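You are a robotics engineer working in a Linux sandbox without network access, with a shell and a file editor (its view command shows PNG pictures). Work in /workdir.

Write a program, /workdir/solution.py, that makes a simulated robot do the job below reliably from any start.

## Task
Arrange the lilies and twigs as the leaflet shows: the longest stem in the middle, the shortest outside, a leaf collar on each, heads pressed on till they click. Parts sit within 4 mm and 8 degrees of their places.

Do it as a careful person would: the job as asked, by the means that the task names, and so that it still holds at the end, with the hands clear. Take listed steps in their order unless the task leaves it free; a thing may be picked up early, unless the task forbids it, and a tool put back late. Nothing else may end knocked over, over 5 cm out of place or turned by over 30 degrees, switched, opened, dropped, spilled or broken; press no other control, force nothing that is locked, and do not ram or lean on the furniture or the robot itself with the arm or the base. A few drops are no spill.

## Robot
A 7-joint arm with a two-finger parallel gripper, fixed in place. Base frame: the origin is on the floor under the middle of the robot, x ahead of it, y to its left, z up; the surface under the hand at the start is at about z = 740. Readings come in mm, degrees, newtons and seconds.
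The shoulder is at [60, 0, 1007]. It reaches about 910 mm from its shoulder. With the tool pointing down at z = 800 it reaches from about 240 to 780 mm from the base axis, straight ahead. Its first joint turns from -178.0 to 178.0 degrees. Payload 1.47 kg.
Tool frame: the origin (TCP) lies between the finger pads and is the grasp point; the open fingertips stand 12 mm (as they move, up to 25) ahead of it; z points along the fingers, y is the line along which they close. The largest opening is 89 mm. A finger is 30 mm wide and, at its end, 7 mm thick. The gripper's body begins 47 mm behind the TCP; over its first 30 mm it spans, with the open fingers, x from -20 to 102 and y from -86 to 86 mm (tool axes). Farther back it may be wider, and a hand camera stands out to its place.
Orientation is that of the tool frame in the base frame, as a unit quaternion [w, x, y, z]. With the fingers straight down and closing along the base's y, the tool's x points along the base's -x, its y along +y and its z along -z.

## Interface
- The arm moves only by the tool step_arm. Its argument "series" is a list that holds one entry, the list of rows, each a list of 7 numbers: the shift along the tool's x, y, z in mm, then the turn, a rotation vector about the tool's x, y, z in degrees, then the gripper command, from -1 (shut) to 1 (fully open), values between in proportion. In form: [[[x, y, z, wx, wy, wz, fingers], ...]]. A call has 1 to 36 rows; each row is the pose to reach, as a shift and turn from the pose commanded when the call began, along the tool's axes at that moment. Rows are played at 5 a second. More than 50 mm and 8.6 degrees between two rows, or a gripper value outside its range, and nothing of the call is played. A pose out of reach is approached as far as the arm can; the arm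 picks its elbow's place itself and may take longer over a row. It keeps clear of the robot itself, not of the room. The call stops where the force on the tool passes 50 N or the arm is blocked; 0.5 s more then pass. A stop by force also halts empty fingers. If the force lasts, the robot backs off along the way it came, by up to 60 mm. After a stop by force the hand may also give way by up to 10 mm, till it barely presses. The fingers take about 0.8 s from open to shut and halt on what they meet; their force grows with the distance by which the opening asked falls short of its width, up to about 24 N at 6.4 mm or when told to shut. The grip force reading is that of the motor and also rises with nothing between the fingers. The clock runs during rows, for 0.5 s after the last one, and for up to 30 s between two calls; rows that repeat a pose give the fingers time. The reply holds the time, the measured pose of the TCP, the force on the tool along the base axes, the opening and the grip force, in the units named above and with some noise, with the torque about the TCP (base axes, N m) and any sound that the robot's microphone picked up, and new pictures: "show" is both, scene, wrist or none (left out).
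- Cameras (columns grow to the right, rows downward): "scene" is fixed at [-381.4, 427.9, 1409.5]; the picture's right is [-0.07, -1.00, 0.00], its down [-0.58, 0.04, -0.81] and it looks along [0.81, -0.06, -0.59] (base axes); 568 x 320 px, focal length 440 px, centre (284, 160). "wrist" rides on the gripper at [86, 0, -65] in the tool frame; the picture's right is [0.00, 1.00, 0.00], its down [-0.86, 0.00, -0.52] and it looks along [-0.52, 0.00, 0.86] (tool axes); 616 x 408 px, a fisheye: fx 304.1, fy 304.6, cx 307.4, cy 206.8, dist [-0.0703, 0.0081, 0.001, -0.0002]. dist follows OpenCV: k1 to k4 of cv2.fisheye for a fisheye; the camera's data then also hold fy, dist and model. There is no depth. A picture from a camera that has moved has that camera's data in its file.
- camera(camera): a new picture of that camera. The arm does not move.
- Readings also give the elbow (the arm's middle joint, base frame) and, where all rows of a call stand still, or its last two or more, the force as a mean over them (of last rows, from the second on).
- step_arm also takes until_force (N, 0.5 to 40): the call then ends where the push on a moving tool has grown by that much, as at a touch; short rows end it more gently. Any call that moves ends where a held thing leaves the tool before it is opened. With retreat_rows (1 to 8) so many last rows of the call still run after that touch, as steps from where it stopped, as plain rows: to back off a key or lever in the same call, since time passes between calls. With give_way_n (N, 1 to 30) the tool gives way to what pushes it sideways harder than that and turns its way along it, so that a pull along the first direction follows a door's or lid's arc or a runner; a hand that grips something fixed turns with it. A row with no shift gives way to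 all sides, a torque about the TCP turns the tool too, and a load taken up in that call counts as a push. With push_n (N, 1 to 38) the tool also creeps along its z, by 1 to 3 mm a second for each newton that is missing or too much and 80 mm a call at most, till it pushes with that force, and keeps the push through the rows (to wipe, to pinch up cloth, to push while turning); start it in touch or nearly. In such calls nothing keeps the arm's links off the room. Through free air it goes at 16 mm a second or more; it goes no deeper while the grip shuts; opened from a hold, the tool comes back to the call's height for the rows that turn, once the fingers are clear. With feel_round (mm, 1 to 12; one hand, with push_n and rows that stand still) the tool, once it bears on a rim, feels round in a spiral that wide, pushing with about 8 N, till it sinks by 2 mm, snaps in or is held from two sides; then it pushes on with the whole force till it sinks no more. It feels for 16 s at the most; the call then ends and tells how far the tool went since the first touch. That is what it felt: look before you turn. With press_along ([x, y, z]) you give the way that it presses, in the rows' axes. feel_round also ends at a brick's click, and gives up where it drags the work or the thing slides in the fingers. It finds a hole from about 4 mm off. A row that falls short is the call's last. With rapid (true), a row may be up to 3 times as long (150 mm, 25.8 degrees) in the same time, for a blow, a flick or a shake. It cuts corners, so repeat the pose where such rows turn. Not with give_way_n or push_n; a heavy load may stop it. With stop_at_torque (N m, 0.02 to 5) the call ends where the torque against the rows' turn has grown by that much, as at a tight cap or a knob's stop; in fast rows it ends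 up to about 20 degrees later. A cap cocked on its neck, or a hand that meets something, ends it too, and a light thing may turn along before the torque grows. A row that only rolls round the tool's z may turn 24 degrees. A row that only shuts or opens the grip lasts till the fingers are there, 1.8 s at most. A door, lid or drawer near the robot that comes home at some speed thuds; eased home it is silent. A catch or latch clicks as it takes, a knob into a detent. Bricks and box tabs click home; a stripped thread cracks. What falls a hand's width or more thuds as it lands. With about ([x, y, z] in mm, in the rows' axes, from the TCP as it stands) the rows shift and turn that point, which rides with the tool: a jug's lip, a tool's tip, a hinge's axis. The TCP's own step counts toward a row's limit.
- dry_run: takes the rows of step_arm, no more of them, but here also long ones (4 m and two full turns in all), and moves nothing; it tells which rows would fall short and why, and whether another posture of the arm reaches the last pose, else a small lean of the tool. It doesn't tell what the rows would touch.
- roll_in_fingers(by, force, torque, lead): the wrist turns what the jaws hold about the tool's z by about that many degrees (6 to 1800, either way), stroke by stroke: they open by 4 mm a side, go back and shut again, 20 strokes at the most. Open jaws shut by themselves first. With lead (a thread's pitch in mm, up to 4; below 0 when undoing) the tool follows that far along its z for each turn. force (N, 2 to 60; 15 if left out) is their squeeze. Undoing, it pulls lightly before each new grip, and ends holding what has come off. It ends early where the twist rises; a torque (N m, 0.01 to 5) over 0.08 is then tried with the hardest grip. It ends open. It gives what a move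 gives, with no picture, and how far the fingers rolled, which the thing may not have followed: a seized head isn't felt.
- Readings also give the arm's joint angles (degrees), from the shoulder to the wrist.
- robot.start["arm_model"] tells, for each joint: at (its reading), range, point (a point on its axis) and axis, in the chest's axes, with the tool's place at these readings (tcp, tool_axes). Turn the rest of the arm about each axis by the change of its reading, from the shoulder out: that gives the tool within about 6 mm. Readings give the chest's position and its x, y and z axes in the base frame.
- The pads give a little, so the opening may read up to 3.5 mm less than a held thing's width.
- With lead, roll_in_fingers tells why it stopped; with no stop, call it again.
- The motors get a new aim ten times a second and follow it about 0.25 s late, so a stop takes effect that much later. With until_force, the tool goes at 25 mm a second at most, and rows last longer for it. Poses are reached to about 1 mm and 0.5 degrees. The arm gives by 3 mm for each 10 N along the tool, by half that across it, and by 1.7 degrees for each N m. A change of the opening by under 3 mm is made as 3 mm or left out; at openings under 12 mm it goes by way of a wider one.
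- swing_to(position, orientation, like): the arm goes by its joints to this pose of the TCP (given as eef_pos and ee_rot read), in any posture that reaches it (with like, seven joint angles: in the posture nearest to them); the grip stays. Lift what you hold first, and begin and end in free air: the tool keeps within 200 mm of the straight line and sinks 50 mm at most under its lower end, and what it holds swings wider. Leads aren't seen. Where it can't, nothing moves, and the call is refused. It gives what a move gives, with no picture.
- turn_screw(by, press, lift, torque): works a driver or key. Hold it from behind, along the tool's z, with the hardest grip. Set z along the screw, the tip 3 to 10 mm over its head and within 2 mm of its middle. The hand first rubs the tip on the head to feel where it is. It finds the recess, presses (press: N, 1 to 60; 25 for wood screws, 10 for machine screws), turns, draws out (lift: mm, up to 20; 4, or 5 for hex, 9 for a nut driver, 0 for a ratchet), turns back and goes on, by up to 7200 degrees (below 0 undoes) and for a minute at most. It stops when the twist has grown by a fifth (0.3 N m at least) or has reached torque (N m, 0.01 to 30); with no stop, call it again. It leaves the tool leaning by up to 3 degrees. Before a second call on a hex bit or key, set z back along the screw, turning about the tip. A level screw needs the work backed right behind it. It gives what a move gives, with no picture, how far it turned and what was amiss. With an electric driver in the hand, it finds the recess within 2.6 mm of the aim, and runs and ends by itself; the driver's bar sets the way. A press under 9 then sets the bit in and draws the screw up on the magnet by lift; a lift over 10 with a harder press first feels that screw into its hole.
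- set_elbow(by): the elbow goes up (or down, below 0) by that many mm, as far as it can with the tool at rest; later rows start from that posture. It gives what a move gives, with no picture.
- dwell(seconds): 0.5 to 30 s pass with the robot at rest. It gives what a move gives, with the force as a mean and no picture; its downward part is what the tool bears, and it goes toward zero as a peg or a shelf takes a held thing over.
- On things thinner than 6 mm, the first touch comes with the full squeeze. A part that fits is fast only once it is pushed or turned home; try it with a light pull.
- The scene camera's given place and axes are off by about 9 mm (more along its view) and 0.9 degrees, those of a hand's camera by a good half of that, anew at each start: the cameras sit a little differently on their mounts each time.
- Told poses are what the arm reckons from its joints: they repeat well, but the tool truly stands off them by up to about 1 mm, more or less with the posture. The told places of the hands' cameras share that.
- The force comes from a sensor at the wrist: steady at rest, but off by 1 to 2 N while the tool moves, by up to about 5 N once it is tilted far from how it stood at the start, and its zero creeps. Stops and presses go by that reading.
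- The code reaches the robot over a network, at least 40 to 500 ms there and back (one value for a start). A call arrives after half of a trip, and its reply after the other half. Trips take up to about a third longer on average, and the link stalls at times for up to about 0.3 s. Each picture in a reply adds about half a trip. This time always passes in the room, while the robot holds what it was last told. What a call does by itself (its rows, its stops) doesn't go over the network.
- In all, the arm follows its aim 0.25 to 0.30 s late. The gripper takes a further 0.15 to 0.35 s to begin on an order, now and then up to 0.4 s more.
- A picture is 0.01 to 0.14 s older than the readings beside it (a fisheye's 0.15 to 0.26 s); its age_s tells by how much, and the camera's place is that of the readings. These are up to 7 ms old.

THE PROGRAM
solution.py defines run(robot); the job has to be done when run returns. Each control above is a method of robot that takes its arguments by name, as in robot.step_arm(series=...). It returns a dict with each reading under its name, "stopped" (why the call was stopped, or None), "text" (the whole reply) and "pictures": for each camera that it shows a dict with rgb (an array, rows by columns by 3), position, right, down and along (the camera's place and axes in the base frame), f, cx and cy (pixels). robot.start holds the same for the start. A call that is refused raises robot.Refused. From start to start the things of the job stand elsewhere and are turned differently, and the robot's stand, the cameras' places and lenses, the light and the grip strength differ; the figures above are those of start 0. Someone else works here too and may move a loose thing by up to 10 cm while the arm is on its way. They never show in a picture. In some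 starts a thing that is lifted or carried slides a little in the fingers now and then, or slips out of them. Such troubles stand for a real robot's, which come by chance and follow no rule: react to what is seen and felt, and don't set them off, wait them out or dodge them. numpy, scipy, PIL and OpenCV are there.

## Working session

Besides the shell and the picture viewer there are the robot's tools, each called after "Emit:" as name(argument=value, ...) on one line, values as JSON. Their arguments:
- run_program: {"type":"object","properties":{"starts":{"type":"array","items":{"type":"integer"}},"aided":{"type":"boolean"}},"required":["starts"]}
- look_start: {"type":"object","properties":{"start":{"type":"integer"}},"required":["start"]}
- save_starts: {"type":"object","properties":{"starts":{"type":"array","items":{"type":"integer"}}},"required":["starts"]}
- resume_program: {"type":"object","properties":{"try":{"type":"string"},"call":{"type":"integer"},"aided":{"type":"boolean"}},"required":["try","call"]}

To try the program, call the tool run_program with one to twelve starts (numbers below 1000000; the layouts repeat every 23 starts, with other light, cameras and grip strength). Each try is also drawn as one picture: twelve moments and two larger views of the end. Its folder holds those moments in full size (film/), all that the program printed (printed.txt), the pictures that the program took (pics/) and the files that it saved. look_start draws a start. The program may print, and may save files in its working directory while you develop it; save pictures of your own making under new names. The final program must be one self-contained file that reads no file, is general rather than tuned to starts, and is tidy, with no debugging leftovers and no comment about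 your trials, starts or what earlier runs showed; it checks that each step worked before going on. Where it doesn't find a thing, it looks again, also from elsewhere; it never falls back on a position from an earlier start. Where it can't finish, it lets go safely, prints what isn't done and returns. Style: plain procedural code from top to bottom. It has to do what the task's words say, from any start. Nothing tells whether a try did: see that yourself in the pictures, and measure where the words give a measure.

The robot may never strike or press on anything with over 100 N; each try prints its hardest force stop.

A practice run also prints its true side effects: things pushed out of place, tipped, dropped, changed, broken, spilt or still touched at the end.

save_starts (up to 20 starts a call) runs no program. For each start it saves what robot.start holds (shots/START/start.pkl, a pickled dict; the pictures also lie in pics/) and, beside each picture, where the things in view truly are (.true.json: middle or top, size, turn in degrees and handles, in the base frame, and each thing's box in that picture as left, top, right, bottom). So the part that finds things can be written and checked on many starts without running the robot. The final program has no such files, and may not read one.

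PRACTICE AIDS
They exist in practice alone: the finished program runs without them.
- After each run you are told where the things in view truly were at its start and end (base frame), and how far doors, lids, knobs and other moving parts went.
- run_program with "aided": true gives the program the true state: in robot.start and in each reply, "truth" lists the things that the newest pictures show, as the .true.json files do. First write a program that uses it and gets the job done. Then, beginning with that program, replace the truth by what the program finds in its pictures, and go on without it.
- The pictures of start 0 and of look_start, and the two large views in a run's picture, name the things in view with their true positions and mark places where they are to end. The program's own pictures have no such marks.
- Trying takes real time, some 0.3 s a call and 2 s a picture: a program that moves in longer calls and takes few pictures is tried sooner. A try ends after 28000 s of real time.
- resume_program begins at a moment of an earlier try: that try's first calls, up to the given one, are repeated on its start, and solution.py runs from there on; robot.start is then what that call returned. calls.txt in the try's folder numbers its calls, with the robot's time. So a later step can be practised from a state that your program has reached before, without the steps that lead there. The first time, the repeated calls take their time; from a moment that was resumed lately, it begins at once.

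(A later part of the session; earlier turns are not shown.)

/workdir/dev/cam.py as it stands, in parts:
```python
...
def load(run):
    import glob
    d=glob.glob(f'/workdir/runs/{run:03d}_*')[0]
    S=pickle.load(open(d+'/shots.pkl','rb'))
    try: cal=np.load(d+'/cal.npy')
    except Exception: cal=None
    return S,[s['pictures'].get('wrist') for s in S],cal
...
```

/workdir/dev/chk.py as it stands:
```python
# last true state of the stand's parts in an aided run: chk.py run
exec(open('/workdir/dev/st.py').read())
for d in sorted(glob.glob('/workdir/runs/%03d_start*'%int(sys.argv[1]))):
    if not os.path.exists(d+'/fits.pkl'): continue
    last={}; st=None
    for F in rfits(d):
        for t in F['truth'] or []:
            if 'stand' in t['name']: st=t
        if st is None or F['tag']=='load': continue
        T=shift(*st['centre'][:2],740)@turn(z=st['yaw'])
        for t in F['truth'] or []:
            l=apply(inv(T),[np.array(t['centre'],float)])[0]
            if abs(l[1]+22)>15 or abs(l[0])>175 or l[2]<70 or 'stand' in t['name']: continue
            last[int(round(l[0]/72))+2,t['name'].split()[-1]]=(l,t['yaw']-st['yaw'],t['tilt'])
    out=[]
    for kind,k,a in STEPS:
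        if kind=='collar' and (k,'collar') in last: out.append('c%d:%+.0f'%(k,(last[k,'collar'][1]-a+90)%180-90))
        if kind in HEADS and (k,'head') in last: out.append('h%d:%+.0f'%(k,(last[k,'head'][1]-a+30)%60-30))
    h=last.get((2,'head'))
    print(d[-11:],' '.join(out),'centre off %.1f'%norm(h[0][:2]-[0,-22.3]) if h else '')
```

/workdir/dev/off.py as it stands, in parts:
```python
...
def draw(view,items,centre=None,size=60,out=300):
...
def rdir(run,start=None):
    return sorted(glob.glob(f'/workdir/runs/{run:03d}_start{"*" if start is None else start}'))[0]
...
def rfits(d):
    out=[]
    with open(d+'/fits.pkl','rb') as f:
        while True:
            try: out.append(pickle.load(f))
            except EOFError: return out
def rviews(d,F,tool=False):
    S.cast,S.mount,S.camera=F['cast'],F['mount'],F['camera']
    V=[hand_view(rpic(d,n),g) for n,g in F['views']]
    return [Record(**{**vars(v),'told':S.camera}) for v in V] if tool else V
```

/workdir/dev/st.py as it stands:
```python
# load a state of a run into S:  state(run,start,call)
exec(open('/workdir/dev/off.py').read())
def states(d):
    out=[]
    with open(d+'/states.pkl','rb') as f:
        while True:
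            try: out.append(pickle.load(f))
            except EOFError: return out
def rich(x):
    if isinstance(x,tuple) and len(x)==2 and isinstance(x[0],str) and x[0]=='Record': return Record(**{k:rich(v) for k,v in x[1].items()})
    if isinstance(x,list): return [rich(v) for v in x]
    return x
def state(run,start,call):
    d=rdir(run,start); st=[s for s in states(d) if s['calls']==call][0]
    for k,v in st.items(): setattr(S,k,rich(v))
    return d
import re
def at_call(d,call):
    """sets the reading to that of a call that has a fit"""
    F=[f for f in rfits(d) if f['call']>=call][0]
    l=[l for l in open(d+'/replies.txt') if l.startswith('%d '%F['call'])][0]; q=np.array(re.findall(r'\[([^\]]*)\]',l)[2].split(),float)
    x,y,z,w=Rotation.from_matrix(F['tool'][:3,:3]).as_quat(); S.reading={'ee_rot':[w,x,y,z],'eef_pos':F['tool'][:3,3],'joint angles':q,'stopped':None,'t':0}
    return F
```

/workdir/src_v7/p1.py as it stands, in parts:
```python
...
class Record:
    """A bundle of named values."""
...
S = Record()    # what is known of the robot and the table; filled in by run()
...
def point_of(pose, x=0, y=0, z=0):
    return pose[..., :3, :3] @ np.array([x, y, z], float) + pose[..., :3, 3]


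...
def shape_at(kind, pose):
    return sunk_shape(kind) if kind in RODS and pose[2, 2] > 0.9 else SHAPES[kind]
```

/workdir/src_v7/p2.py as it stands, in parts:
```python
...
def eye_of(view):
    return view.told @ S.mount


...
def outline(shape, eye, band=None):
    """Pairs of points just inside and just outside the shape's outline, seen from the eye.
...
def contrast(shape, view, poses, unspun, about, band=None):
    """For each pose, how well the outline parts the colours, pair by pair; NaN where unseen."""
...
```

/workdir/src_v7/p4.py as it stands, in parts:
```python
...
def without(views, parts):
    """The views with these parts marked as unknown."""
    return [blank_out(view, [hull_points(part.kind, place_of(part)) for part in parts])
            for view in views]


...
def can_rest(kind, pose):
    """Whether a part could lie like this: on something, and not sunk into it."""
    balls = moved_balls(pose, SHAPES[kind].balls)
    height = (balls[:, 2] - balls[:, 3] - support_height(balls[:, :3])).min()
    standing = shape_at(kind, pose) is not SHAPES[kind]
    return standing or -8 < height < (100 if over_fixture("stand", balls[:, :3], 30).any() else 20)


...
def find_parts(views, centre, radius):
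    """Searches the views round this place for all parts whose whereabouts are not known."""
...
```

View /workdir/v/sf.png

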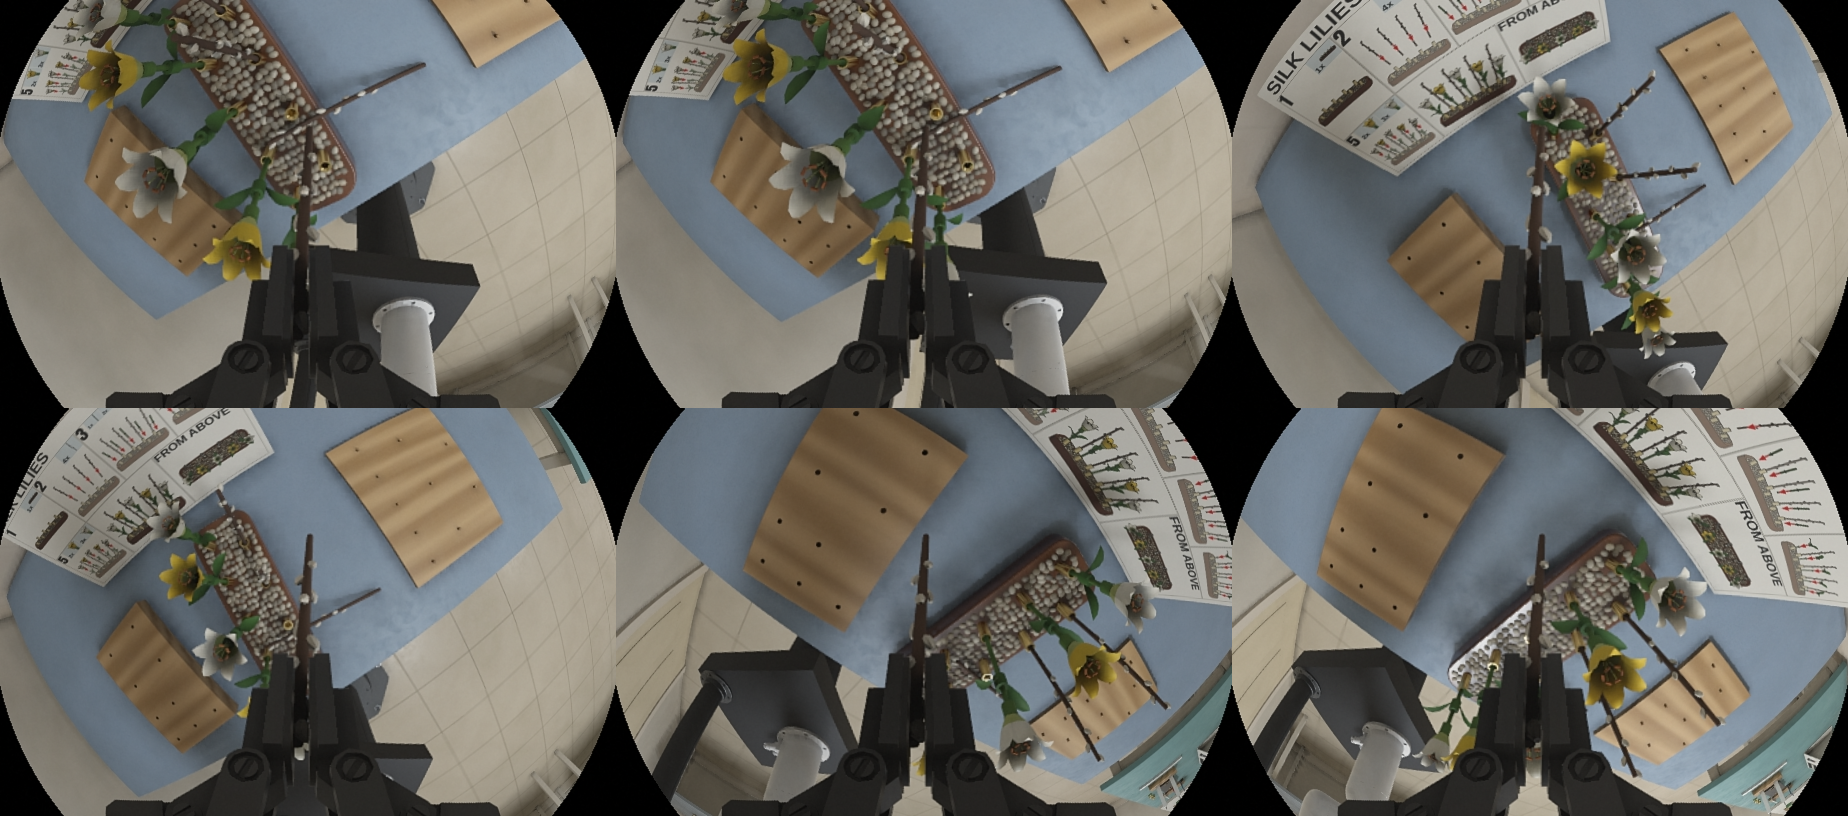

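```bash
cd /workdir && W=150 ./lg 29 55 12 13 | grep -v "^  *found" | cut -c1-150 | head -64; grep -E "^(58[0-9]|59[0-9]) " runs/029_start55/replies.txt | cut -d' ' -f1,3-5,11-40 | cut -c1-110
```

```text
=== step 12 [('collar', 3, 65)] call 567 t 1283 real 1260
plan collar [406.8 -373.4 764.3] n 26 (([12., 14., 15., 0., 1.]), '51+50', ([-71.7, 13.9, 19.1, 123.1, 12.8, 40.8, -80.8]))
plan collar [605.1 -202.1 747.8] n 0 None
 fit part collar #573 p153 d [0.2 -0.5 0.1 0. 0. -0.2] score 0.83 ERR [0.3 1.2 0.7] tilt 2/0 yaw 18/-162.0
plan collar [407.2 -373.8 764.4] n 9 (([12., 14., 15., 0., 1.]), '52+51', ([-72. , 14. , 19.4, 123. , 12.5, 40.7, -80.4]))
 fit part collar #575 p154 d [0.1 -0.1 -0.2 -0.2 -0.2 -0.1] score 0.83 ERR [0.3 1.1 0.5] tilt 2/0 yaw 18/-162.0
plan collar [407.2 -373.9 764.2] n 9 (([12., 14., 15., 0., 1.]), '53+50', ([-71.4, 13.8, 18.7, 123.3, 13.2, 40.4, -80.9]))
gap 14.1 14 [0. 0.2 0.3 -0.1 -0.2 -0. ]
untwist [-94.3 6.9 -2.7 87.6 9.9 106.3 122.4] [28.6 -14. -116.4 87. 0. 106. 131.9]
untwist [-60.7 -15.4 19.7 87.2 5.6 106.1 -5.5] [-34.4 -14. 0. 87. 0. 106. 0. ]
TROUBLE there is no free way to the next place 
=== step 12 [('collar', 3, 65)] call 587 t 1353 real 1328
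untwist [-66.8 8.6 -32.9 86.5 12.7 107.7 119.3] [28.6 -14. -116.4 87. 0. 106. 131.9]
TROUBLE there is no free way to the next place 
=== step 12 [('collar', 3, 65)] call 593 t 1380 real 1353
untwist [-65.9 8.8 -34.3 86.4 13.1 108. 118.9] [28.6 -14. -116.4 87. 0. 106. 131.9]
TROUBLE there is no free way to the next place 
=== step 12 [('collar', 3, 65)] call 599 t 1407 real 1379
 fit load collar #603 p156 d [-3.7 -0.1 0.2 -0.2 -2.6 0.3] score 0.63 0.64 ERR [-2.6 -0.1 -4.3] tilt 3/6 yaw 12/-168.0
 fit load collar #606 p158 d [-0.4 -0. -0.2 0.2 0.6 -0.1] score 0.64 0.64 ERR [-2.7 -1.8 -4.9] tilt 1/3 yaw 34/-146.0
=== step 12 [('collar', 3, 65)] call 611 t 1436 real 1397
plan collar [605.1 -202.1 747.8] n 0 None
plan collar [440.2 300.2 751.8] n 25 (([12., 14., 0., 0., 0.]), '19+69', ([38.5, 13.3, 0. , 123.8, -0.4, 42.9, 4.6]))
 fit part collar #614 p160 d [4.3 -0.1 1.6 0.6 0.8 -0.2] score 0.82 ERR [0.1 -0.4 1.7] tilt 1/0 yaw 34/-146.0
plan collar [444. 302.5 753.4] n 10 (([12., 14., 0., 4., 0.]), '24+71', ([38.1, 13.8, -0. , 122.6, 0.6, 44.4, 3.7]))
 fit part collar #617 p161 d [0. -0. -0.2 0. -0.3 -0. ] score 0.82 ERR [0.1 -0.5 1.5] tilt 1/0 yaw 34/-146.0
plan collar [444. 302.5 753.2] n 10 (([12., 14., 0., 4., 0.]), '22+71', ([38.1, 13.7, -0. , 122.9, 0.6, 43.9, 3.7]))
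gap 14.4 14 [0. 0.6 0.4 -0.1 0. 0.1]
untwist [-47.2 10.1 -38.2 86.3 13.4 108. 126.7] [47.2 -14. -119.8 87. 0. 106. 139.9]
untwist [5.4 -15.8 21.5 87.5 6.3 106.1 -6.3] [34.2 -14. 0. 87. 0. 106. 0. ]
TROUBLE there is no free way to the next place 
=== step 12 [('collar', 3, 65)] call 628 t 1497 real 1462
untwist [-29.5 14. -60.3 86.4 17.8 109.2 122.1] [47.2 -14. -119.8 87. 0. 106. 139.9]
untwist [-1.2 -15.6 -25. 86.6 -6.8 106.7 6.7] [-34.4 -14. 0. 87. 0. 106. 0. ]
 fit load collar #640 p163 d [0.6 0.1 -0.6 0.4 -1.1 1. ] score 0.60 0.60 ERR [-0.5 1.2 1.2] tilt 7/7 yaw 130/-50.0
 fit stand stand #640 p163 d [0.6 -0.2 0. 0. 0. 0.1] score 0.21 0.21 2.00 
 fit placed3 medium #640 p163 d [1.4 0.5 0. 0.9 0.2 0. ] score 0.76 0.99 ERR [-0.5 1.6 0.1] tilt 7/7 yaw -101/164.0
 fit load collar #643 p165 d [0. -0.1 0.1 0.3 -0.1 0.1] score 0.59 0.59 ERR [-0.6 1.4 1.1] tilt 6/7 yaw 130/-51.0
 fit stand stand #643 p165 d [-0.1 -0. 0. 0. 0. 0. ] score 0.21 0.21 3.97 
 fit placed3 medium #643 p165 d [0.7 0.5 0. 0.3 -0.4 0. ] score 0.75 0.96 ERR [-0.3 1.4 0.1] tilt 7/7 yaw -101/164.0
engage [-0.6 0. ] False height 0.9 of 52.0 [-0.3, -0.1, 1.2]
 fit stand stand #649 p167 d [0.1 -0.2 0. 0. 0. -0. ] score 0.21 0.21 2.00 
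 fit placed3 collar #649 p167 d [-1.3 0.3 0.5 -0.5 -1.4 -0.6] score 0.87 0.31 0.50 -0.82 ERR [-0.4 1.2 0.1] tilt 8/8 yaw 129/-51.0
=== step 13 [('collar', 2, 80)] call 649 t 1566 real 1514
plan collar [605.1 -202.1 747.8] n 0 None
plan collar [605.1 -202.1 747.8] n 26 (([28.3, 83.5, 90. , -6. , 1. ]), '108+51', ([-55.2, 37.1, 42. , 99.7, -34.8, 56.8, 133.7]))
 fit part collar #654 p169 d [-0.1 -1.3 0.1 2.9 0.5 -4. ] score 0.82 ERR [-1.2 0.2 -1.1] tilt 88/89 yaw -42/137.0
plan collar [605. -202.3 745.8] n 14 (([28.3, 83.5, 90. , -6. , 2. ]), '114+45', ([-48.9, 36.3, 32.7, 95.9, -23. , 57.8, 124.1]))
 fit part collar #657 p170 d [0. 0.2 0.1 0.1 0.1 -0.3] score 0.51 ERR [47.8 -49.9 -0.9] tilt 88/89 yaw -42/131.0
TROUBLE the leaf collar is not where it was 
=== step 13 [('collar', 2, 80)] call 657 t 1592 real 1564
untwist [-82.1 -22. 42.5 86.4 16. 108.6 -18.3] [-20.5 -14. 0. 87. 0. 106. -2.6]
plan collar [556.8 -152.6 749.1] n 0 None
plan collar [556.8 -152.6 749.1] n 26 (([28. , 4.5, -15. , -14. , 1. ]), '108+118', ([-22.5, 39.8, 0.1, 80.1, 2.8, 74.8, 24.7]))
fixture doubt stand 0.14470587789861333 0.6642599277978339
 fit part collar #673 p178 d [-0.4 -2.3 -0.4 -0.6 0.9 5. ] score 0.73 ERR [-0.6 0.4 0.2] tilt 85/89 yaw -46/131.0
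plan collar [556.8 -152.3 746.9] n 23 (([28. , 4.5, -30. , -11. , 2. ]), '128+83', ([-24. , 54.2, -0.1, 56.2, 5.6, 93.9, 23. ]))
 fit part collar #676 p179 d [0.6 0.7 -0.2 1.8 -1.9 -2.4] score 0.71 ERR [-0.4 0.6 0.4] tilt 87/89 yaw -49/131.0
plan collar [557.1 -152.2 747.2] n 26 (([28. , 4.5, -30. , -8. , 2. ]), '128+86', ([-25.6, 55.6, -0.1, 54.4, 8.2, 95.8, 22.6]))
gap 0.0 4.5 [-0.1 0.7 0.6 0.1 -0.2 -0.3]
TROUBLE the fingers did not close on the leaf collar as planned 
=== step 13 [('collar', 2, 80)] call 680 t 1689 real 1645
plan collar [557.1 -152.2 747.2] n 0 None
plan collar [557.1 -152.2 747.2] n 26 (([28. , 4.5, 30. , 8. , 2. ]), '132+91', ([-40.2, 59. , 30.2, 54.2, -14.2, 96.5, -146.9]))
580 [394.9, -378.9, 883.9] [-71.  10.  18. 121.  13.  46. -79.] None []
581 [394.7, -379.0, 972.9] [-70.   4.  17. 113.  14.  60. -78.] None []
582 [228.9, -428.2, 1100.0] [-77.  -3.   3.  99.  11.  84.  28.] None []
583 [53.5, -420.8, 1088.5] [-94.   7.  -3.  88.  10. 106. 122.] None []
584 [245.9, -351.8, 1163.1] [-76.  -4.  10.  87.   5. 106.  60.] None []
585 [360.9, -206.6, 1232.3] [-61. -15.  20.  87.   6. 106.  -6.] None []
586 [361.5, -206.1, 1231.9] [-36. -14.   1.  87.   0. 106.  -0.] None []
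587 [328.3, -247.8, 1233.3] [-39. -14.  -3.  87.  -1. 106.   0.] None []
588 [328.2, -247.9, 1278.2] [-39.  -8.  -3.  72.  -0. 115.   0.] None []
589 [186.2, -370.5, 1213.3] [-56.  -5. -19.  80.   8. 111.  62.] None []
590 [54.0, -421.6, 1089.9] [-67.   9. -33.  86.  13. 108. 119.] None []
591 [240.7, -357.5, 1158.9] [-50.  -2. -17.  86.   6. 107.  59.] None []
592 [360.9, -206.2, 1232.4] [-34. -14.   0.  87.  -0. 106.  -0.] None []
593 [352.0, -220.0, 1232.9] [-35. -14.  -1.  87.  -0. 106.   0.] None []
594 [351.3, -219.4, 1278.4] [-35.  -8.  -2.  72.  -0. 115.   0.] None []
595 [208.2, -360.7, 1215.7] [-53.  -5. -19.  80.   7. 111.  60.] None []
596 [53.2, -421.0, 1089.8] [-66.   9. -34.  86.  13. 108. 119.] None []
597 [241.4, -356.5, 1159.0] [-49.  -3. -18.  87.   6. 107.  59.] None []
598 [361.8, -207.0, 1232.1] [-34. -14.  -1.  87.  -0. 106.   0.] None []
599 [369.1, -193.2, 1233.3] [-33. -14.   1.  87.  -0. 106.  -0.] None []
```

```bash
cd /workdir && sed -n '583,587p' runs/029_start55/calls.txt | cut -c1-300; grep -h -v "s step_arm$" runs/02[6-9]*/calls.txt | cut -d' ' -f3- | cut -c1-140 | sort | uniq -c | sort -rn | head; cat runs/02[6-9]*/log.txt | grep -c untwist; cat dev/t23.py | head -80
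```

```text
583 1338.4 s step_arm
584 1344.2 s step_arm
585 1348.4 s step_arm
586 1349.8 s swing_to
587 1352.6 s step_arm
     70 s swing_to
85
# kinematic simulation of the whole job with ideal perception:  t23.py LAYOUT[:seed] ...
exec(open('/workdir/dev/t6.py').read().split("if __name__")[0])
EV=[]; N=Record(calls=0,untwist=0,least=99)
def log(*a):
    if a[0]=='TROUBLE': EV.append('!%d %s%s'%(next_step(),a[1],a[2]))
    if a[0]=='untwist': N.untwist+=1
    if DEBUG: print(*a)
def log_reply(r): pass
def log_step(s): pass
def log_view(v): pass
class Robot:
    class Refused(Exception): pass
    def reply(self,q,gap,stopped=None):
        T=forward(q[None])[0][0]; x,y,z,w=Rotation.from_matrix(T[:3,:3]).as_quat(); N.calls+=1
        return {'ee_rot':[w,x,y,z],'eef_pos':T[:3,3],'joint angles':q,'finger_gap':gap,'stopped':stopped,'text':'heard: snap','t':N.calls,'force':[0,0,0],'pictures':{'wrist':None}}
    def step_arm(self,series,**o):
        rows=np.array(series[0]); assert len(rows)<=36
        T=tool_pose(); q=posture(); steps=pose_of(rows[:,:3])@turn(*rows[:,3:6].T)
        d,a=apart(np.vstack([np.eye(4)[None],steps[:-1]]),steps)
        if d.max()>50 or a.max()>8.6: raise self.Refused('row too long %.0f %.1f'%(d.max(),a.max()))
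        stopped=None
        if getattr(S,'touch',None) is not None and 'until_force' in o: steps=np.array([inv(T)@S.touch]); S.touch=None; stopped='force'
        for s in steps:
            (q,),(ok,)=solve((T@s)[None],q,10,margin=0)
        N.least=min(N.least,arm_distance(q[None])[0])
        gap=(rows[-1,6]+1)/2*FULL_GAP
        return self.reply(q,max(gap,S.width),stopped)
    def swing_to(self,position,orientation,like): return self.reply(np.array(like,float),S.gap)
def look(pose): go(pose,rest=2); return Record(tool=pose)
def see_part(part,views,spread):
    part.pose=pose_of(RNG.normal(0,0.25*spread,3)*[1,1,0.3])@part.pose
def nothing(*a,**k): pass
see_load=see_stand=see_place=check_fixtures=review=confirm=nothing
def see_placed(*a): return 1,True
def is_gone(*a): return False
_approach=approach
def approach(part,grasp,places):
    S.width=0; g=_approach(part,grasp,places); S.width=g.width; return g
_engage=engage
def engage(plan):
    go(tool_over(plan,plan.entry+7)); S.touch=tool_over(plan); feel_toward(tool_over(plan,-2),4.5,2); S.clicked=True
_let_go=let_go
def let_go(plan,step=None):
    S.width=0; p=_let_go(plan,step)
    if step is None:
        p.pose=plan.pose; settle(p); EV.append('[%d aside %s]'%(next_step(),p.kind))
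    elif p.kind in HEADS and abs(misfit(p)[1])>5: EV.append('%d spin %.0f'%(step,misfit(p)[1]))
    return p
_feel=feel_toward
def feel_toward(goal,force,pace=3):
    if force==4 and pace==2: goal=shift(z=14)@goal
    return _feel(goal,force,pace)
def settle(p):
    if p.kind in RODS:
        if p.pose[2,2]<.9: p.pose=settled(p.kind,p.pose)
        else: p.pose=pose_of([*p.pose[:2,3],746],p.pose[:3,:3])
        return
    if p.kind=='collar' and p.pose[2,2]>.9: p.pose=pose_of(p.pose[:3,3])@turn(z=bearing(p.pose[:3,0]))
    b=moved_balls(p.pose,SHAPES[p.kind].balls); h=(b[:,2]-b[:,3]-support_height(b[:,:3],-3)).min()
    p.pose=shift(z=-h-(1 if p.kind=='collar' and p.pose[2,2]>.9 else 0.5))@p.pose
def search_table(kind):
    EV.append('(search %d)'%len(ring_pictures(0.1))); S.parts+=LOST; LOST.clear()
LOST=[]
def lose(p): S.parts.remove(p); LOST.append(p)
_take=take
def take(part,grasp,places):
    _take(part,grasp,places)
    if DROP and RNG.random()<DROP:
        S.load=None; S.width=0; k=part.kind
        for _ in range(200):
            xy=tool_pose()[:2,3]+RNG.normal(0,60,2); rests=resting_axes(k,False)
            if k=='collar': rests=turn(z=RNG.uniform(0,360))@turn(x=[0,88,88,180])
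            if k in HEADS: rests=turn(z=RNG.uniform(0,360))@turn(y=[73.5])@turn(z=30)
            if k in RODS: rests=turn(z=RNG.uniform(0,360))@turn(y=[90])
            part.pose=pose_of([*xy,760])@rests[RNG.integers(len(rests))]@shift(z=-SHAPES[k].middle); part.step=None; settle(part)
            b=moved_balls(part.pose,SHAPES[k].balls)
            if depth_in(S.outline,b[:,:3]).min()>10 and norm(xy)<800 and spheres_distance(b[None,:,:3]+[0,0,2],b[:,3],obstacles())[0]>-1.5 and not over_fixture('stand',b[:,:3]).any(): break
        S.parts.append(part); EV.append('{%d drop %s r%.0f u%.1f}'%(next_step(),k,norm(xy),part.pose[2,2]))
        look_around(np.r_[xy,760],330); raise Trouble('')
if __name__=='__main__':
```

```bash
cd /workdir && ./sm 29 53; W=150 ./lg 29 53 19 19 | grep -E "===|collar|nudge|TROUBLE" | cut -c1-150; python dev/chk.py 29
```

```text
world call 30 t 84.4 mount [1.
s0 #30  g56.0
s0 #52  g14.8
s0 #79  g83.7
s16 #508  g56.0 e e
s17 #543  g56.0
s18 #596  g47.9
s18 #618  g56.0 e e e e e
s19 #659 
s19 #676  N-8.0
s19 #680 
s19 #695  N-7.3
s19 #700 
s19 #714  N-7.0
s19 #719 
=== step 19 [] call 659 t 1741 real 1466
 fit placed0 collar #667 p219 d [-0.6 -2.1 0.5 2.2 -0.4 3.1] score 0.89 0.23 0.33 2.65 ERR [0.3 -0.8 0.2] tilt 14/13 yaw -32/149.0
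 fit placed4 collar #667 p219 d [-0. 0.3 0.9 -1.1 0.2 8. ] score 0.84 0.20 0.52 7.62 ERR [1.3 -0.3 0.8] tilt 14/13 yaw 40/-141.0
 fit placed4 collar #676 p223 d [-0.9 0.4 0.8 -0.3 0.5 0.4] score 0.86 0.39 1.32 7.98 ERR [0.4 -0.6 1.5] tilt 14/13 yaw 40/-141.0
 fit placed1 collar #676 p223 d [0.6 -1.1 -1.2 0.7 -0.1 -2. ] score 0.89 0.25 -0.50 -3.75 ERR [-0.5 -0.5 -1. ] tilt 8/8 yaw -160/-159.0
 fit placed3 collar #676 p223 d [-1.3 -2.5 -1.2 1.8 -1. 2.5] score 0.89 0.26 -0.35 1.77 ERR [-0.4 -1.2 -0.7] tilt 8/7 yaw 156/156.0
 fit placed2 collar #676 p223 d [-1.1 2.6 -0.2 -1.5 -0.6 -0. ] score 0.91 0.21 0.21 0.58 ERR [0. -0.5 0.5] tilt 3/2 yaw -11/170.0
=== step 19 [] call 676 t 1792 real 1502
nudge plan -8.0 24 180 44 60 35 45 lag -9.5 doubt 0.8 cost 32+6
 fit placed4 collar #680 p225 d [-0.9 -1.3 -1.1 0.6 1. -2.1] score 0.89 0.33 0.23 5.85 ERR [0.9 -1.8 0. ] tilt 13/13 yaw 38/-141.0
=== step 19 [] call 680 t 1808 real 1517
 fit placed0 collar #688 p229 d [0. 0.4 -0.2 0. -0.3 -0.1] score 0.90 0.13 0.13 2.57 ERR [0.4 -0.5 -0.1] tilt 14/13 yaw -32/149.0
 fit placed4 collar #688 p229 d [0.8 0.5 -0.2 -1. 0.3 1.1] score 0.85 0.20 -0.03 6.97 ERR [1. -0.6 0.1] tilt 12/13 yaw 39/-141.0
 fit placed4 collar #695 p233 d [-0.8 0.2 0.4 -0.5 0.1 0.3] score 0.91 0.37 0.43 7.31 ERR [0.2 -0.9 0.4] tilt 12/13 yaw 40/-141.0
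 fit placed1 collar #695 p233 d [0.2 -0.5 -1.2 0.2 -0.3 0.5] score 0.90 0.19 -1.67 -3.23 ERR [-0.8 -0.2 -2.2] tilt 8/8 yaw -160/-159.0
 fit placed3 collar #695 p233 d [0.1 -0. -0.4 0.1 -0. 0.3] score 0.89 0.30 -0.74 2.05 ERR [-0.4 -1. -1. ] tilt 8/7 yaw 157/156.0
 fit placed2 collar #695 p233 d [-0.2 0.1 -0.2 -0.2 0. 0.2] score 0.92 0.22 0.04 0.73 ERR [-0.1 -0.3 0.3] tilt 3/2 yaw -10/170.0
=== step 19 [] call 695 t 1855 real 1555
nudge plan -7.3 24 180 44 60 35 45 lag -9.2 doubt 0.6 cost 32+6
 fit placed4 collar #700 p235 d [-0.5 -0.7 -0.7 0.8 0.4 -0.8] score 0.89 0.36 -0.19 6.45 ERR [0.6 -1.7 -0.4] tilt 12/13 yaw 39/-141.0
=== step 19 [] call 700 t 1873 real 1574
 fit placed0 collar #707 p239 d [0.1 0.3 -0.5 0.3 0.2 0.1] score 0.89 0.13 -0.33 2.66 ERR [0.6 -0.5 -0.6] tilt 14/13 yaw -32/149.0
 fit placed4 collar #707 p239 d [0.2 -0.3 -0.7 -0.4 -0.5 0.3] score 0.85 0.20 -0.87 6.77 ERR [0.8 -1.7 -1.1] tilt 12/13 yaw 39/-141.0
 fit placed4 collar #714 p243 d [-0. 0.4 0.5 -0.6 0.6 0.3] score 0.90 0.37 -0.38 7.00 ERR [0.5 -1.3 -0.5] tilt 11/13 yaw 39/-141.0
 fit placed1 collar #714 p243 d [0.3 -0. -0.4 -0.2 -0.2 -0.4] score 0.90 0.20 -2.09 -3.67 ERR [-1. -0.3 -2.7] tilt 8/8 yaw -160/-159.0
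 fit placed3 collar #714 p243 d [0.1 0.2 0.2 0. -0.2 -0.2] score 0.88 0.30 -0.58 1.82 ERR [-0.5 -1.1 -0.9] tilt 8/7 yaw 156/156.0
 fit placed2 collar #714 p243 d [0.1 -0.3 -0.7 0. 0.3 -0.5] score 0.92 0.22 -0.65 0.23 ERR [0. -0.6 -0.4] tilt 3/2 yaw -11/170.0
=== step 19 [] call 714 t 1918 real 1611
nudge plan -7.0 24 180 44 60 35 45 lag -9.1 doubt 0.6 cost 32+6
 fit placed4 collar #719 p245 d [-0.2 -0.4 0.1 0.5 0.2 -0.6] score 0.89 0.33 -0.27 6.40 ERR [0.7 -1.7 -0.5] tilt 12/13 yaw 39/-141.0
=== step 19 [] call 719 t 1936 real 1630
 fit placed0 collar #726 p249 d [-0.1 0.3 -0.1 0.5 0.1 0.1] score 0.88 0.13 -0.42 2.79 ERR [0.6 -0.3 -0.7] tilt 13/13 yaw -32/149.0
 fit placed4 collar #726 p249 d [0.9 0.3 0.6 -0.6 -0.3 0.1] score 0.83 0.20 0.25 6.46 ERR [1.1 -1. 0.3] tilt 11/13 yaw 39/-141.0
 fit placed1 collar #726 p249 d [0.1 -0.1 0. -0.1 -0.2 0.2] score 0.91 0.20 -2.04 -3.50 ERR [-1. -0.3 -2.6] tilt 8/8 yaw -160/-159.0
 fit placed3 collar #726 p249 d [0.2 -0.3 0.9 0.2 -0. 0.1] score 0.89 0.31 0.33 1.92 ERR [-0.5 -0.9 0. ] tilt 8/7 yaw 156/156.0
 fit placed2 collar #726 p249 d [-0.4 0.1 0.1 -0.2 -0.1 0.3] score 0.93 0.21 -0.53 0.52 ERR [-0.3 -0.4 -0.2] tilt 3/2 yaw -11/170.0
029_start53 c0:+5 c4:+5 c1:-3 c3:+2 c2:+1 h0:+2 
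029_start54 c0:-4 c4:-8 c1:-1 c3:-1 c2:+20 h0:-6 
029_start55 c0:+0 c4:-2 c1:+1 c3:+1 c2:+0 h0:+1 h4:-1 h1:-1 h3:+0 
029_start57 c0:+1 c4:-2 c1:+1 c3:+3 c2:-1 h0:+0 
029_start58 c0:-2 c4:-3 c1:+1 c3:-1 c2:-1 h0:-3 
029_start59 c0:+0 c4:+0 c1:-1 c3:+1 c2:+1 h4:-2 
```

```bash
cd /workdir && awk '/^=== step 19/{p=1} p' runs/029_start54/log.txt | sed 's/array//g; s/np.float64//g; s/  */ /g; s/\[ /[/g' | grep -v "placed[0-4]" | cut -c1-140 | awk '/found/{n++; if(n>5)next} !/found/{n=0} 1' | head -60; grep -n "thud" runs/029_start54/replies.txt | cut -c1-60
```

```text
=== step 19 [] call 616 t 1725 real 1527
 fit placed5 twig #623 p217 d [1.1 -0.5 0. 0.2 0.9 0. ] score 0.65 0.98 ERR [-0.3 -1. -0.2] tilt 14/13 yaw -22/-20.0
 fit placed6 twig #623 p217 d [1. -0.7 0. -0.2 0.8 -0. ] score 0.66 1.00 ERR [-1.3 -0.9 -0.2] tilt 11/10 yaw -36/-40.0
 fit placed7 twig #623 p217 d [0.9 -0.4 0. 0.6 0.4 0. ] score 0.54 0.83 ERR [-0.8 -0.5 -0.2] tilt 11/10 yaw -36/-37.0
 fit placed8 twig #623 p217 d [-0.6 -0.2 0. -4.7 2.9 -0. ] score 0.12 0.79 ERR [-51.6 -38.5 0.5] tilt 10/10 yaw -21/-37.0
 fit placed8 twig #631 p221 d [-0.2 -0.4 0. -4.6 0.6 0. ] score 0.18 0.90 ERR [-55.3 -37.4 0.8] tilt 9/10 yaw -21/-37.0
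TROUBLE a twig is not in its place 
=== step 3 [('twig', 8, 0)] call 631 t 1776 real 1558
 found twig False [295.9 260.8 745. ] 0.76 [-0.8 -0.6 -0. ]
 found twig False [307.9 269.8 745. ] 0.72 [-0.8 -0.6 0. ]
plan twig [325.2 283.6 748. ] n 0 None
plan twig [325.2 283.6 748. ] n 0 None
plan twig [325.2 283.6 748. ] n 0 None
plan twig [433.1 236.8 881.1] n 1 (([182. , 6.7, -12. , -0. , 0. ]), '22+2', ([21.3, 2.5, -1.1, 100.3, 13.6, 87.8, 12.7]))
 fit part twig #639 p225 d [1. -1. -0.6 -0.7 -0. 15.8] score 0.47 ERR [-0.1 -0.7 -0.8] tilt 10/10 yaw -20/-37.0
 found twig False [436.1 188.8 745. ] 0.60 [-0.7 -0.7 -0.2]
 found twig False [472.1 230.8 745. ] 0.70 [0.7 0.7 0.1]
 fit anew twig #639 p225 d [35.9 -196. -12.8 -92.3 7.8 -1. ] score 0.70 ERR [-0. 0.5 -2.4] tilt 87/88 yaw -41/-42.0
plan twig [409.8 159.2 743.5] n 0 None
TROUBLE the twig cannot be taken as it lies 
=== step 2 [('twig', 7, 0)] call 639 t 1801 real 1589
plan twig [325.2 283.6 748. ] n 0 None
plan twig [409.8 159.2 743.5] n 0 None
plan twig [325.2 283.6 748. ] n 0 None
plan twig [325.2 283.6 748. ] n 0 None
plan twig [409.8 159.2 743.5] n 0 None
TROUBLE no twig can be taken as it lies 
=== step 2 [('twig', 7, 0)] call 640 t 1811 real 1591
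 found twig False [327.2 456.6 781. ] 0.29 [0.8 -0.6 0.2]
 found twig False [252.2 345.6 781. ] 0.33 [-0. -1. 0.2]
 found twig False [258.2 513.6 781. ] 0.16 [0.8 -0.6 -0.1]
 found twig False [162.2 420.6 781. ] 0.22 [-0.4 -0.9 0.2]
 found twig False [207.2 381.6 781. ] 0.27 [-0.6 -0.8 0. ]
plan twig [257. 290.4 785.2] n 11 (([49., 6., 90., 0., 1.]), '62+40', ([64.5, -7.8, 0.6, 142.1, -3.1, 47.4, 126.9]))
untwist [-13.7 -29.9 48.9 85.5 24.2 112.1 102.6] [64.5 -14. 0.6 87. 0. 106. 126.9]
gone twig [257. 290.4 785.2]
 found twig False [358. 274.4 787. ] 0.65 [0.8 0.6 -0.3]
 found twig False [142. 454.4 745. ] 0.73 [0.5 0.9 -0. ]
 found twig False [160. 418.4 781. ] 0.75 [0.4 0.9 -0. ]
 found twig False [199. 463.4 781. ] 0.55 [0.3 0.9 0. ]
 found twig False [325. 454.4 781. ] 0.31 [-0.6 0.7 0.3]
TROUBLE the twig has been moved 
=== step 2 [('twig', 7, 0)] call 657 t 1897 real 1701
 found twig True [325. 457.4 811. ] 0.29 [-0.1 -0. 1. ]
 found twig True [262. 508.4 811. ] 0.08 [0. -0. 1.]
 found twig False [259. 514.4 781. ] 0.46 [0.7 0.6 0.2]
 found twig False [325. 457.4 781. ] 0.50 [0.8 0.6 0.2]
 found twig False [244. 430.4 781. ] 0.24 [0.9 0.3 0. ]
plan twig [409.8 159.2 743.5] n 0 None
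plan twig [409.8 159.2 743.5] n 0 None
TROUBLE no twig can be taken as it lies 
=== step 2 [('twig', 7, 0)] call 667 t 1956 real 1774
 found twig True [297.8 371.2 811. ] 0.12 [-0. -0. 1.]
 found twig True [243.8 320.2 811. ] 0.31 [0. -0. 1.]
 found twig True [288.8 356.2 811. ] 0.12 [-0. -0. 1.]
 found twig False [573.8 11.2 757. ] 0.23 [0.7 0.7 -0. ]
 found twig False [372.8 119.2 745. ] 0.49 [-0.7 -0.7 -0.1]
plan twig [342.2 293.7 806.6] n 18 (([49., 6., 90., 0., 0.]), '65+40', ([60.9, 22. , 0.4, 103.5, -9.3, 82.9, 95.7]))
 found twig False [422.2 307.7 787. ] 0.71 [0.8 0.5 -0. ]
 found twig False [326.2 454.7 781. ] 0.44 [-1. 0.1 0. ]
282:281 782.1 [319.9, 206.6, 916.5] [0.2, 1.0, -0.3] 24.8 0.
848:847 2580.3 [299.4, 354.3, 1109.7] [-0.6, 1.2, 0.7] 0.0 2
```

```bash
cd /workdir && cat dev/t21.py; grep -c "found twig False" runs/02[4-9]*/log.txt | grep -v ":0"; ./sm 29 58
```

```text
# re-search a collar from stored views: t21.py run start calls
exec(open('/workdir/dev/st.py').read())
d=rdir(int(sys.argv[1]),sys.argv[2]); st=states(d)[0]
for k,v in st.items(): setattr(S,k,rich(v))
for c in map(int,sys.argv[3].split(',')):
    F=[f for f in rfits(d) if f['call']==c and f['tag']=='part'][0]; V=rviews(d,F)
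    S.fixtures=F['fixtures']; S.load=None
    S.parts=[Record(kind=k,pose=p if s is None else inv(S.fixtures['stand'])@p,step=s,failures=0,tried=[]) for k,p,s in F['parts']]
    part=min([p for p in S.parts if p.kind==F['kind']],key=lambda p:norm(place_of(p)[:3,3]-F['before'][:3,3]))
    S.parts.remove(part); n=len(S.parts); t=time.time()
    find_parts(V,middle_of(part),50)
    print(c,'%.1fs'%(time.time()-t),[(p.kind,middle_of(p),p.pose[:3,2],round(float(p.score),2)) for p in S.parts[n:]])
runs/027_start40/log.txt:53
runs/028_start50/log.txt:6
runs/029_start54/log.txt:73
runs/029_start58/log.txt:42
world call 28 t 76.5 mount [-2
s3 #98  g6.8 e e e e e !a twig is not in its place 
s3 #144  f f f f f f f f f ANEW f f f f ANEW !the twig is not where it was 
s3 #158  f U f f f ANEW f f f ANEW !the twig is not where it was 
s3 #176  f f f f f f f f f f f f f f f f f f ANEW f f ANEW g7.2 U e
s3 #218  f f f f f f f f ANEW f f f f f ANEW g5.8 e e e e e e
s7 #338  g6.1 e e e e e
s14 #531  g56.2 e e
s19 #685 
```

```bash
cd /workdir && cat > dev/t30.py <<'E'
# candidates for lying twigs, labelled
exec(open('/workdir/dev/st.py').read())
C=[]
_id=identify
def identify(kind,upright,colour,spot,views):
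    pose,score=_id(kind,upright,colour,spot,views)
    if kind=='twig' and not upright: C.append(dict(pose=pose,score=score,d=d,F=F,spot=spot,used=[V0.index(v.lens) if False else [i for i,w in enumerate(V) if w.lens is v.lens][0] for v in views],rest=can_rest(kind,pose)))
    return pose,0.0
for run,start,step in ((29,54,2),(29,58,2),(27,40,2),(28,50,1)):
    d=rdir(run,start); st=states(d)[0]
    for k,v in st.items(): setattr(S,k,rich(v))
    FF=[f for f in rfits(d) if f['tag']=='part' and f['kind']=='twig' and abs(f['before'][2,2])<0.7 and len(f['views'])==2]
    for F in FF:
        V=rviews(d,F); S.fixtures=F['fixtures']; S.load=None
        S.parts=[Record(kind=k,pose=p if s is None else inv(S.fixtures['stand'])@p,step=s,failures=0,tried=[]) for k,p,s in F['parts'] if not(k=='twig' and abs(p[2,2])<0.7)]
        find_parts(V,point_of(F['before'],z=105),300); print(d,F['call'],len(C),flush=True)
    for c in C: c.setdefault('outline',S.outline)
pickle.dump(C,open('/tmp/t30.pkl','wb'))
E
OMP_NUM_THREADS=1 python dev/t30.py
```

```text
/workdir/runs/029_start54 682 6
/workdir/runs/029_start54 691 12
/workdir/runs/029_start54 733 18
/workdir/runs/029_start54 838 24
/workdir/runs/029_start58 152 30
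/workdir/runs/029_start58 171 36
/workdir/runs/029_start58 191 42
/workdir/runs/029_start58 231 48
/workdir/runs/027_start40 138 54
```

```bash
cd /workdir && cat > dev/t31.py <<'E'
exec(open('/workdir/dev/st.py').read())
C=pickle.load(open('/tmp/t30.pkl','rb')); ims=[]; last=None
for c in C:
    F=c['F']
    if last!=(c['d'],F['call']):
        V=rviews(c['d'],F); S.fixtures=F['fixtures']; last=(c['d'],F['call'])
        S.parts=[Record(kind=k,pose=p if s is None else inv(S.fixtures['stand'])@p,step=s) for k,p,s in F['parts'] if not(k=='twig' and abs(p[2,2])<0.7)]
        W=without(V,S.parts)
    P=c['pose']; sh=shape_at('twig',P); vals=[];body=[]
    for v in W:
        vals.append(contrast(sh,v,P[None],P[None],P)[0]); body.append(outline(sh,inv(inv(eye_of(v))@P)[:3,3])[3])
    vals,body=np.concatenate(vals),np.concatenate(body); ok=~np.isnan(vals)
    e=min(norm(point_of(P,z=106.5)-t['centre']) for t in F['truth'] if 'twig' in t['name'])
    if c['score']>0.3:
        print(c['d'][-2:],F['call'],'err %4.0f score %.2f rest %d body %.2f/%.2f buds %.2f/%.2f'%(e,c['score'],c['rest'],vals[ok&body].mean(),ok[body].mean(),vals[ok&~body].sum()/((ok&~body).sum()+4),ok[~body].mean()),'z %.0f'%point_of(P,z=105)[2])
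        ims.append(draw(V[0],[('twig',P)],None,130,260))
ims+=[ims[0]*0]*(-len(ims)%7)
cv2.imwrite('/workdir/v/sf.png',np.vstack([np.hstack(ims[i:i+7]) for i in range(0,len(ims),7)]))
E
python dev/t31.py 2>&1 | grep -v Warn
```

```text
54 682 err  130 score 0.51 rest 0 body 0.44/0.29 buds 0.25/0.20 z 789
54 682 err  474 score 0.93 rest 1 body 0.27/0.26 buds -0.04/0.44 z 748
54 682 err  457 score 0.92 rest 1 body 0.99/0.07 buds 0.00/0.00 z 765
54 682 err  360 score 0.42 rest 0 body 0.42/0.32 buds 0.00/0.00 z 758
54 682 err  422 score 0.92 rest 1 body 0.42/0.17 buds 0.00/0.12 z 788
54 682 err  417 score 0.90 rest 1 body 0.96/0.07 buds 0.00/0.00 z 801
54 691 err   32 score 0.57 rest 1 body 0.64/0.55 buds 0.37/0.56 z 743
54 691 err    3 score 0.76 rest 1 body 0.81/0.54 buds 0.50/0.38 z 747
54 691 err  190 score 0.83 rest 1 body 0.87/0.12 buds 0.00/0.00 z 748
54 691 err   32 score 0.57 rest 1 body 0.64/0.55 buds 0.37/0.56 z 743
54 691 err  173 score 0.86 rest 1 body 0.89/0.12 buds 0.00/0.00 z 767
54 691 err   62 score 0.50 rest 1 body 0.34/0.39 buds 0.35/0.57 z 781
54 733 err   95 score 0.64 rest 1 body 0.77/0.10 buds 0.27/0.10 z 803
54 733 err  149 score 0.53 rest 0 body 0.41/0.54 buds 0.06/0.50 z 774
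54 733 err  250 score 0.46 rest 1 body 0.47/0.33 buds 0.31/0.10 z 787
54 733 err  326 score 0.55 rest 1 body 0.30/0.23 buds 0.31/0.16 z 748
54 733 err  123 score 0.51 rest 0 body 0.42/0.43 buds 0.12/0.06 z 765
54 733 err  225 score 0.31 rest 1 body 0.32/0.38 buds 0.00/0.00 z 805
54 838 err  382 score 0.60 rest 0 body 0.63/0.15 buds 0.00/0.00 z 736
54 838 err  126 score 0.74 rest 1 body 0.60/0.72 buds 0.08/0.70 z 773
54 838 err  249 score 0.65 rest 0 body 0.14/0.44 buds 0.15/0.50 z 739
54 838 err    4 score 0.72 rest 0 body 0.80/0.55 buds 0.49/0.55 z 764
54 838 err  284 score 0.44 rest 1 body 0.45/0.29 buds 0.00/0.00 z 781
54 838 err   34 score 0.53 rest 0 body 0.53/0.76 buds 0.51/0.80 z 758
58 152 err   25 score 0.61 rest 0 body 0.40/0.54 buds 0.39/0.28 z 750
58 152 err   34 score 0.60 rest 0 body 0.39/0.55 buds 0.32/0.40 z 761
58 152 err  153 score 0.54 rest 1 body 0.60/0.46 buds 0.30/0.38 z 748
58 152 err  170 score 0.76 rest 0 body 0.61/0.49 buds 0.09/0.50 z 744
58 152 err  173 score 0.75 rest 0 body 0.60/0.50 buds 0.14/0.50 z 750
58 152 err  120 score 0.76 rest 0 body 0.48/0.46 buds -0.08/0.44 z 769
58 171 err  318 score 0.41 rest 1 body 0.42/0.29 buds 0.00/0.00 z 759
58 171 err  211 score 0.36 rest 1 body 0.37/0.34 buds 0.00/0.00 z 760
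58 171 err  252 score 0.62 rest 1 body 0.62/0.12 buds 0.00/0.00 z 765
58 171 err  160 score 0.47 rest 0 body 0.31/0.35 buds 0.15/0.62 z 758
58 171 err  132 score 0.43 rest 0 body 0.42/0.21 buds 0.40/0.32 z 750
58 171 err  361 score 0.78 rest 1 body 0.86/0.04 buds 0.00/0.00 z 757
58 191 err  263 score 0.63 rest 0 body 0.58/0.22 buds 0.00/0.00 z 744
58 191 err  311 score 0.34 rest 1 body 0.28/0.49 buds 0.60/0.22 z 755
58 191 err  184 score 0.49 rest 1 body 0.50/0.27 buds 0.00/0.00 z 780
58 191 err  263 score 0.61 rest 1 body 0.63/0.21 buds 0.00/0.00 z 781
58 191 err  272 score 0.60 rest 0 body 0.62/0.21 buds 0.00/0.00 z 742
58 191 err  124 score 0.60 rest 1 body 0.42/0.20 buds 0.00/0.00 z 789
58 231 err    6 score 0.58 rest 1 body 0.56/0.53 buds 0.58/0.39 z 778
58 231 err   15 score 0.58 rest 0 body 0.44/0.57 buds 0.32/0.53 z 770
58 231 err    3 score 0.59 rest 1 body 0.53/0.54 buds 0.34/0.39 z 781
58 231 err  123 score 0.68 rest 1 body 0.72/0.09 buds 0.00/0.00 z 805
58 231 err   88 score 0.35 rest 1 body 0.35/0.36 buds 0.00/0.00 z 807
58 231 err    3 score 0.52 rest 1 body 0.51/0.54 buds 0.50/0.39 z 780
40 138 err   39 score 0.48 rest 0 body 0.27/0.46 buds 0.27/0.22 z 751
40 138 err  156 score 0.62 rest 0 body 0.54/0.50 buds 0.27/0.11 z 762
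40 138 err    2 score 0.45 rest 1 body 0.35/0.50 buds 0.59/0.70 z 782
40 138 err   63 score 0.46 rest 0 body 0.16/0.55 buds 0.13/0.31 z 744
40 138 err  179 score 0.59 rest 0 body 0.45/0.47 buds 0.31/0.11 z 745
40 138 err  156 score 0.76 rest 0 body 0.77/0.21 buds 0.30/0.02 z 728
```

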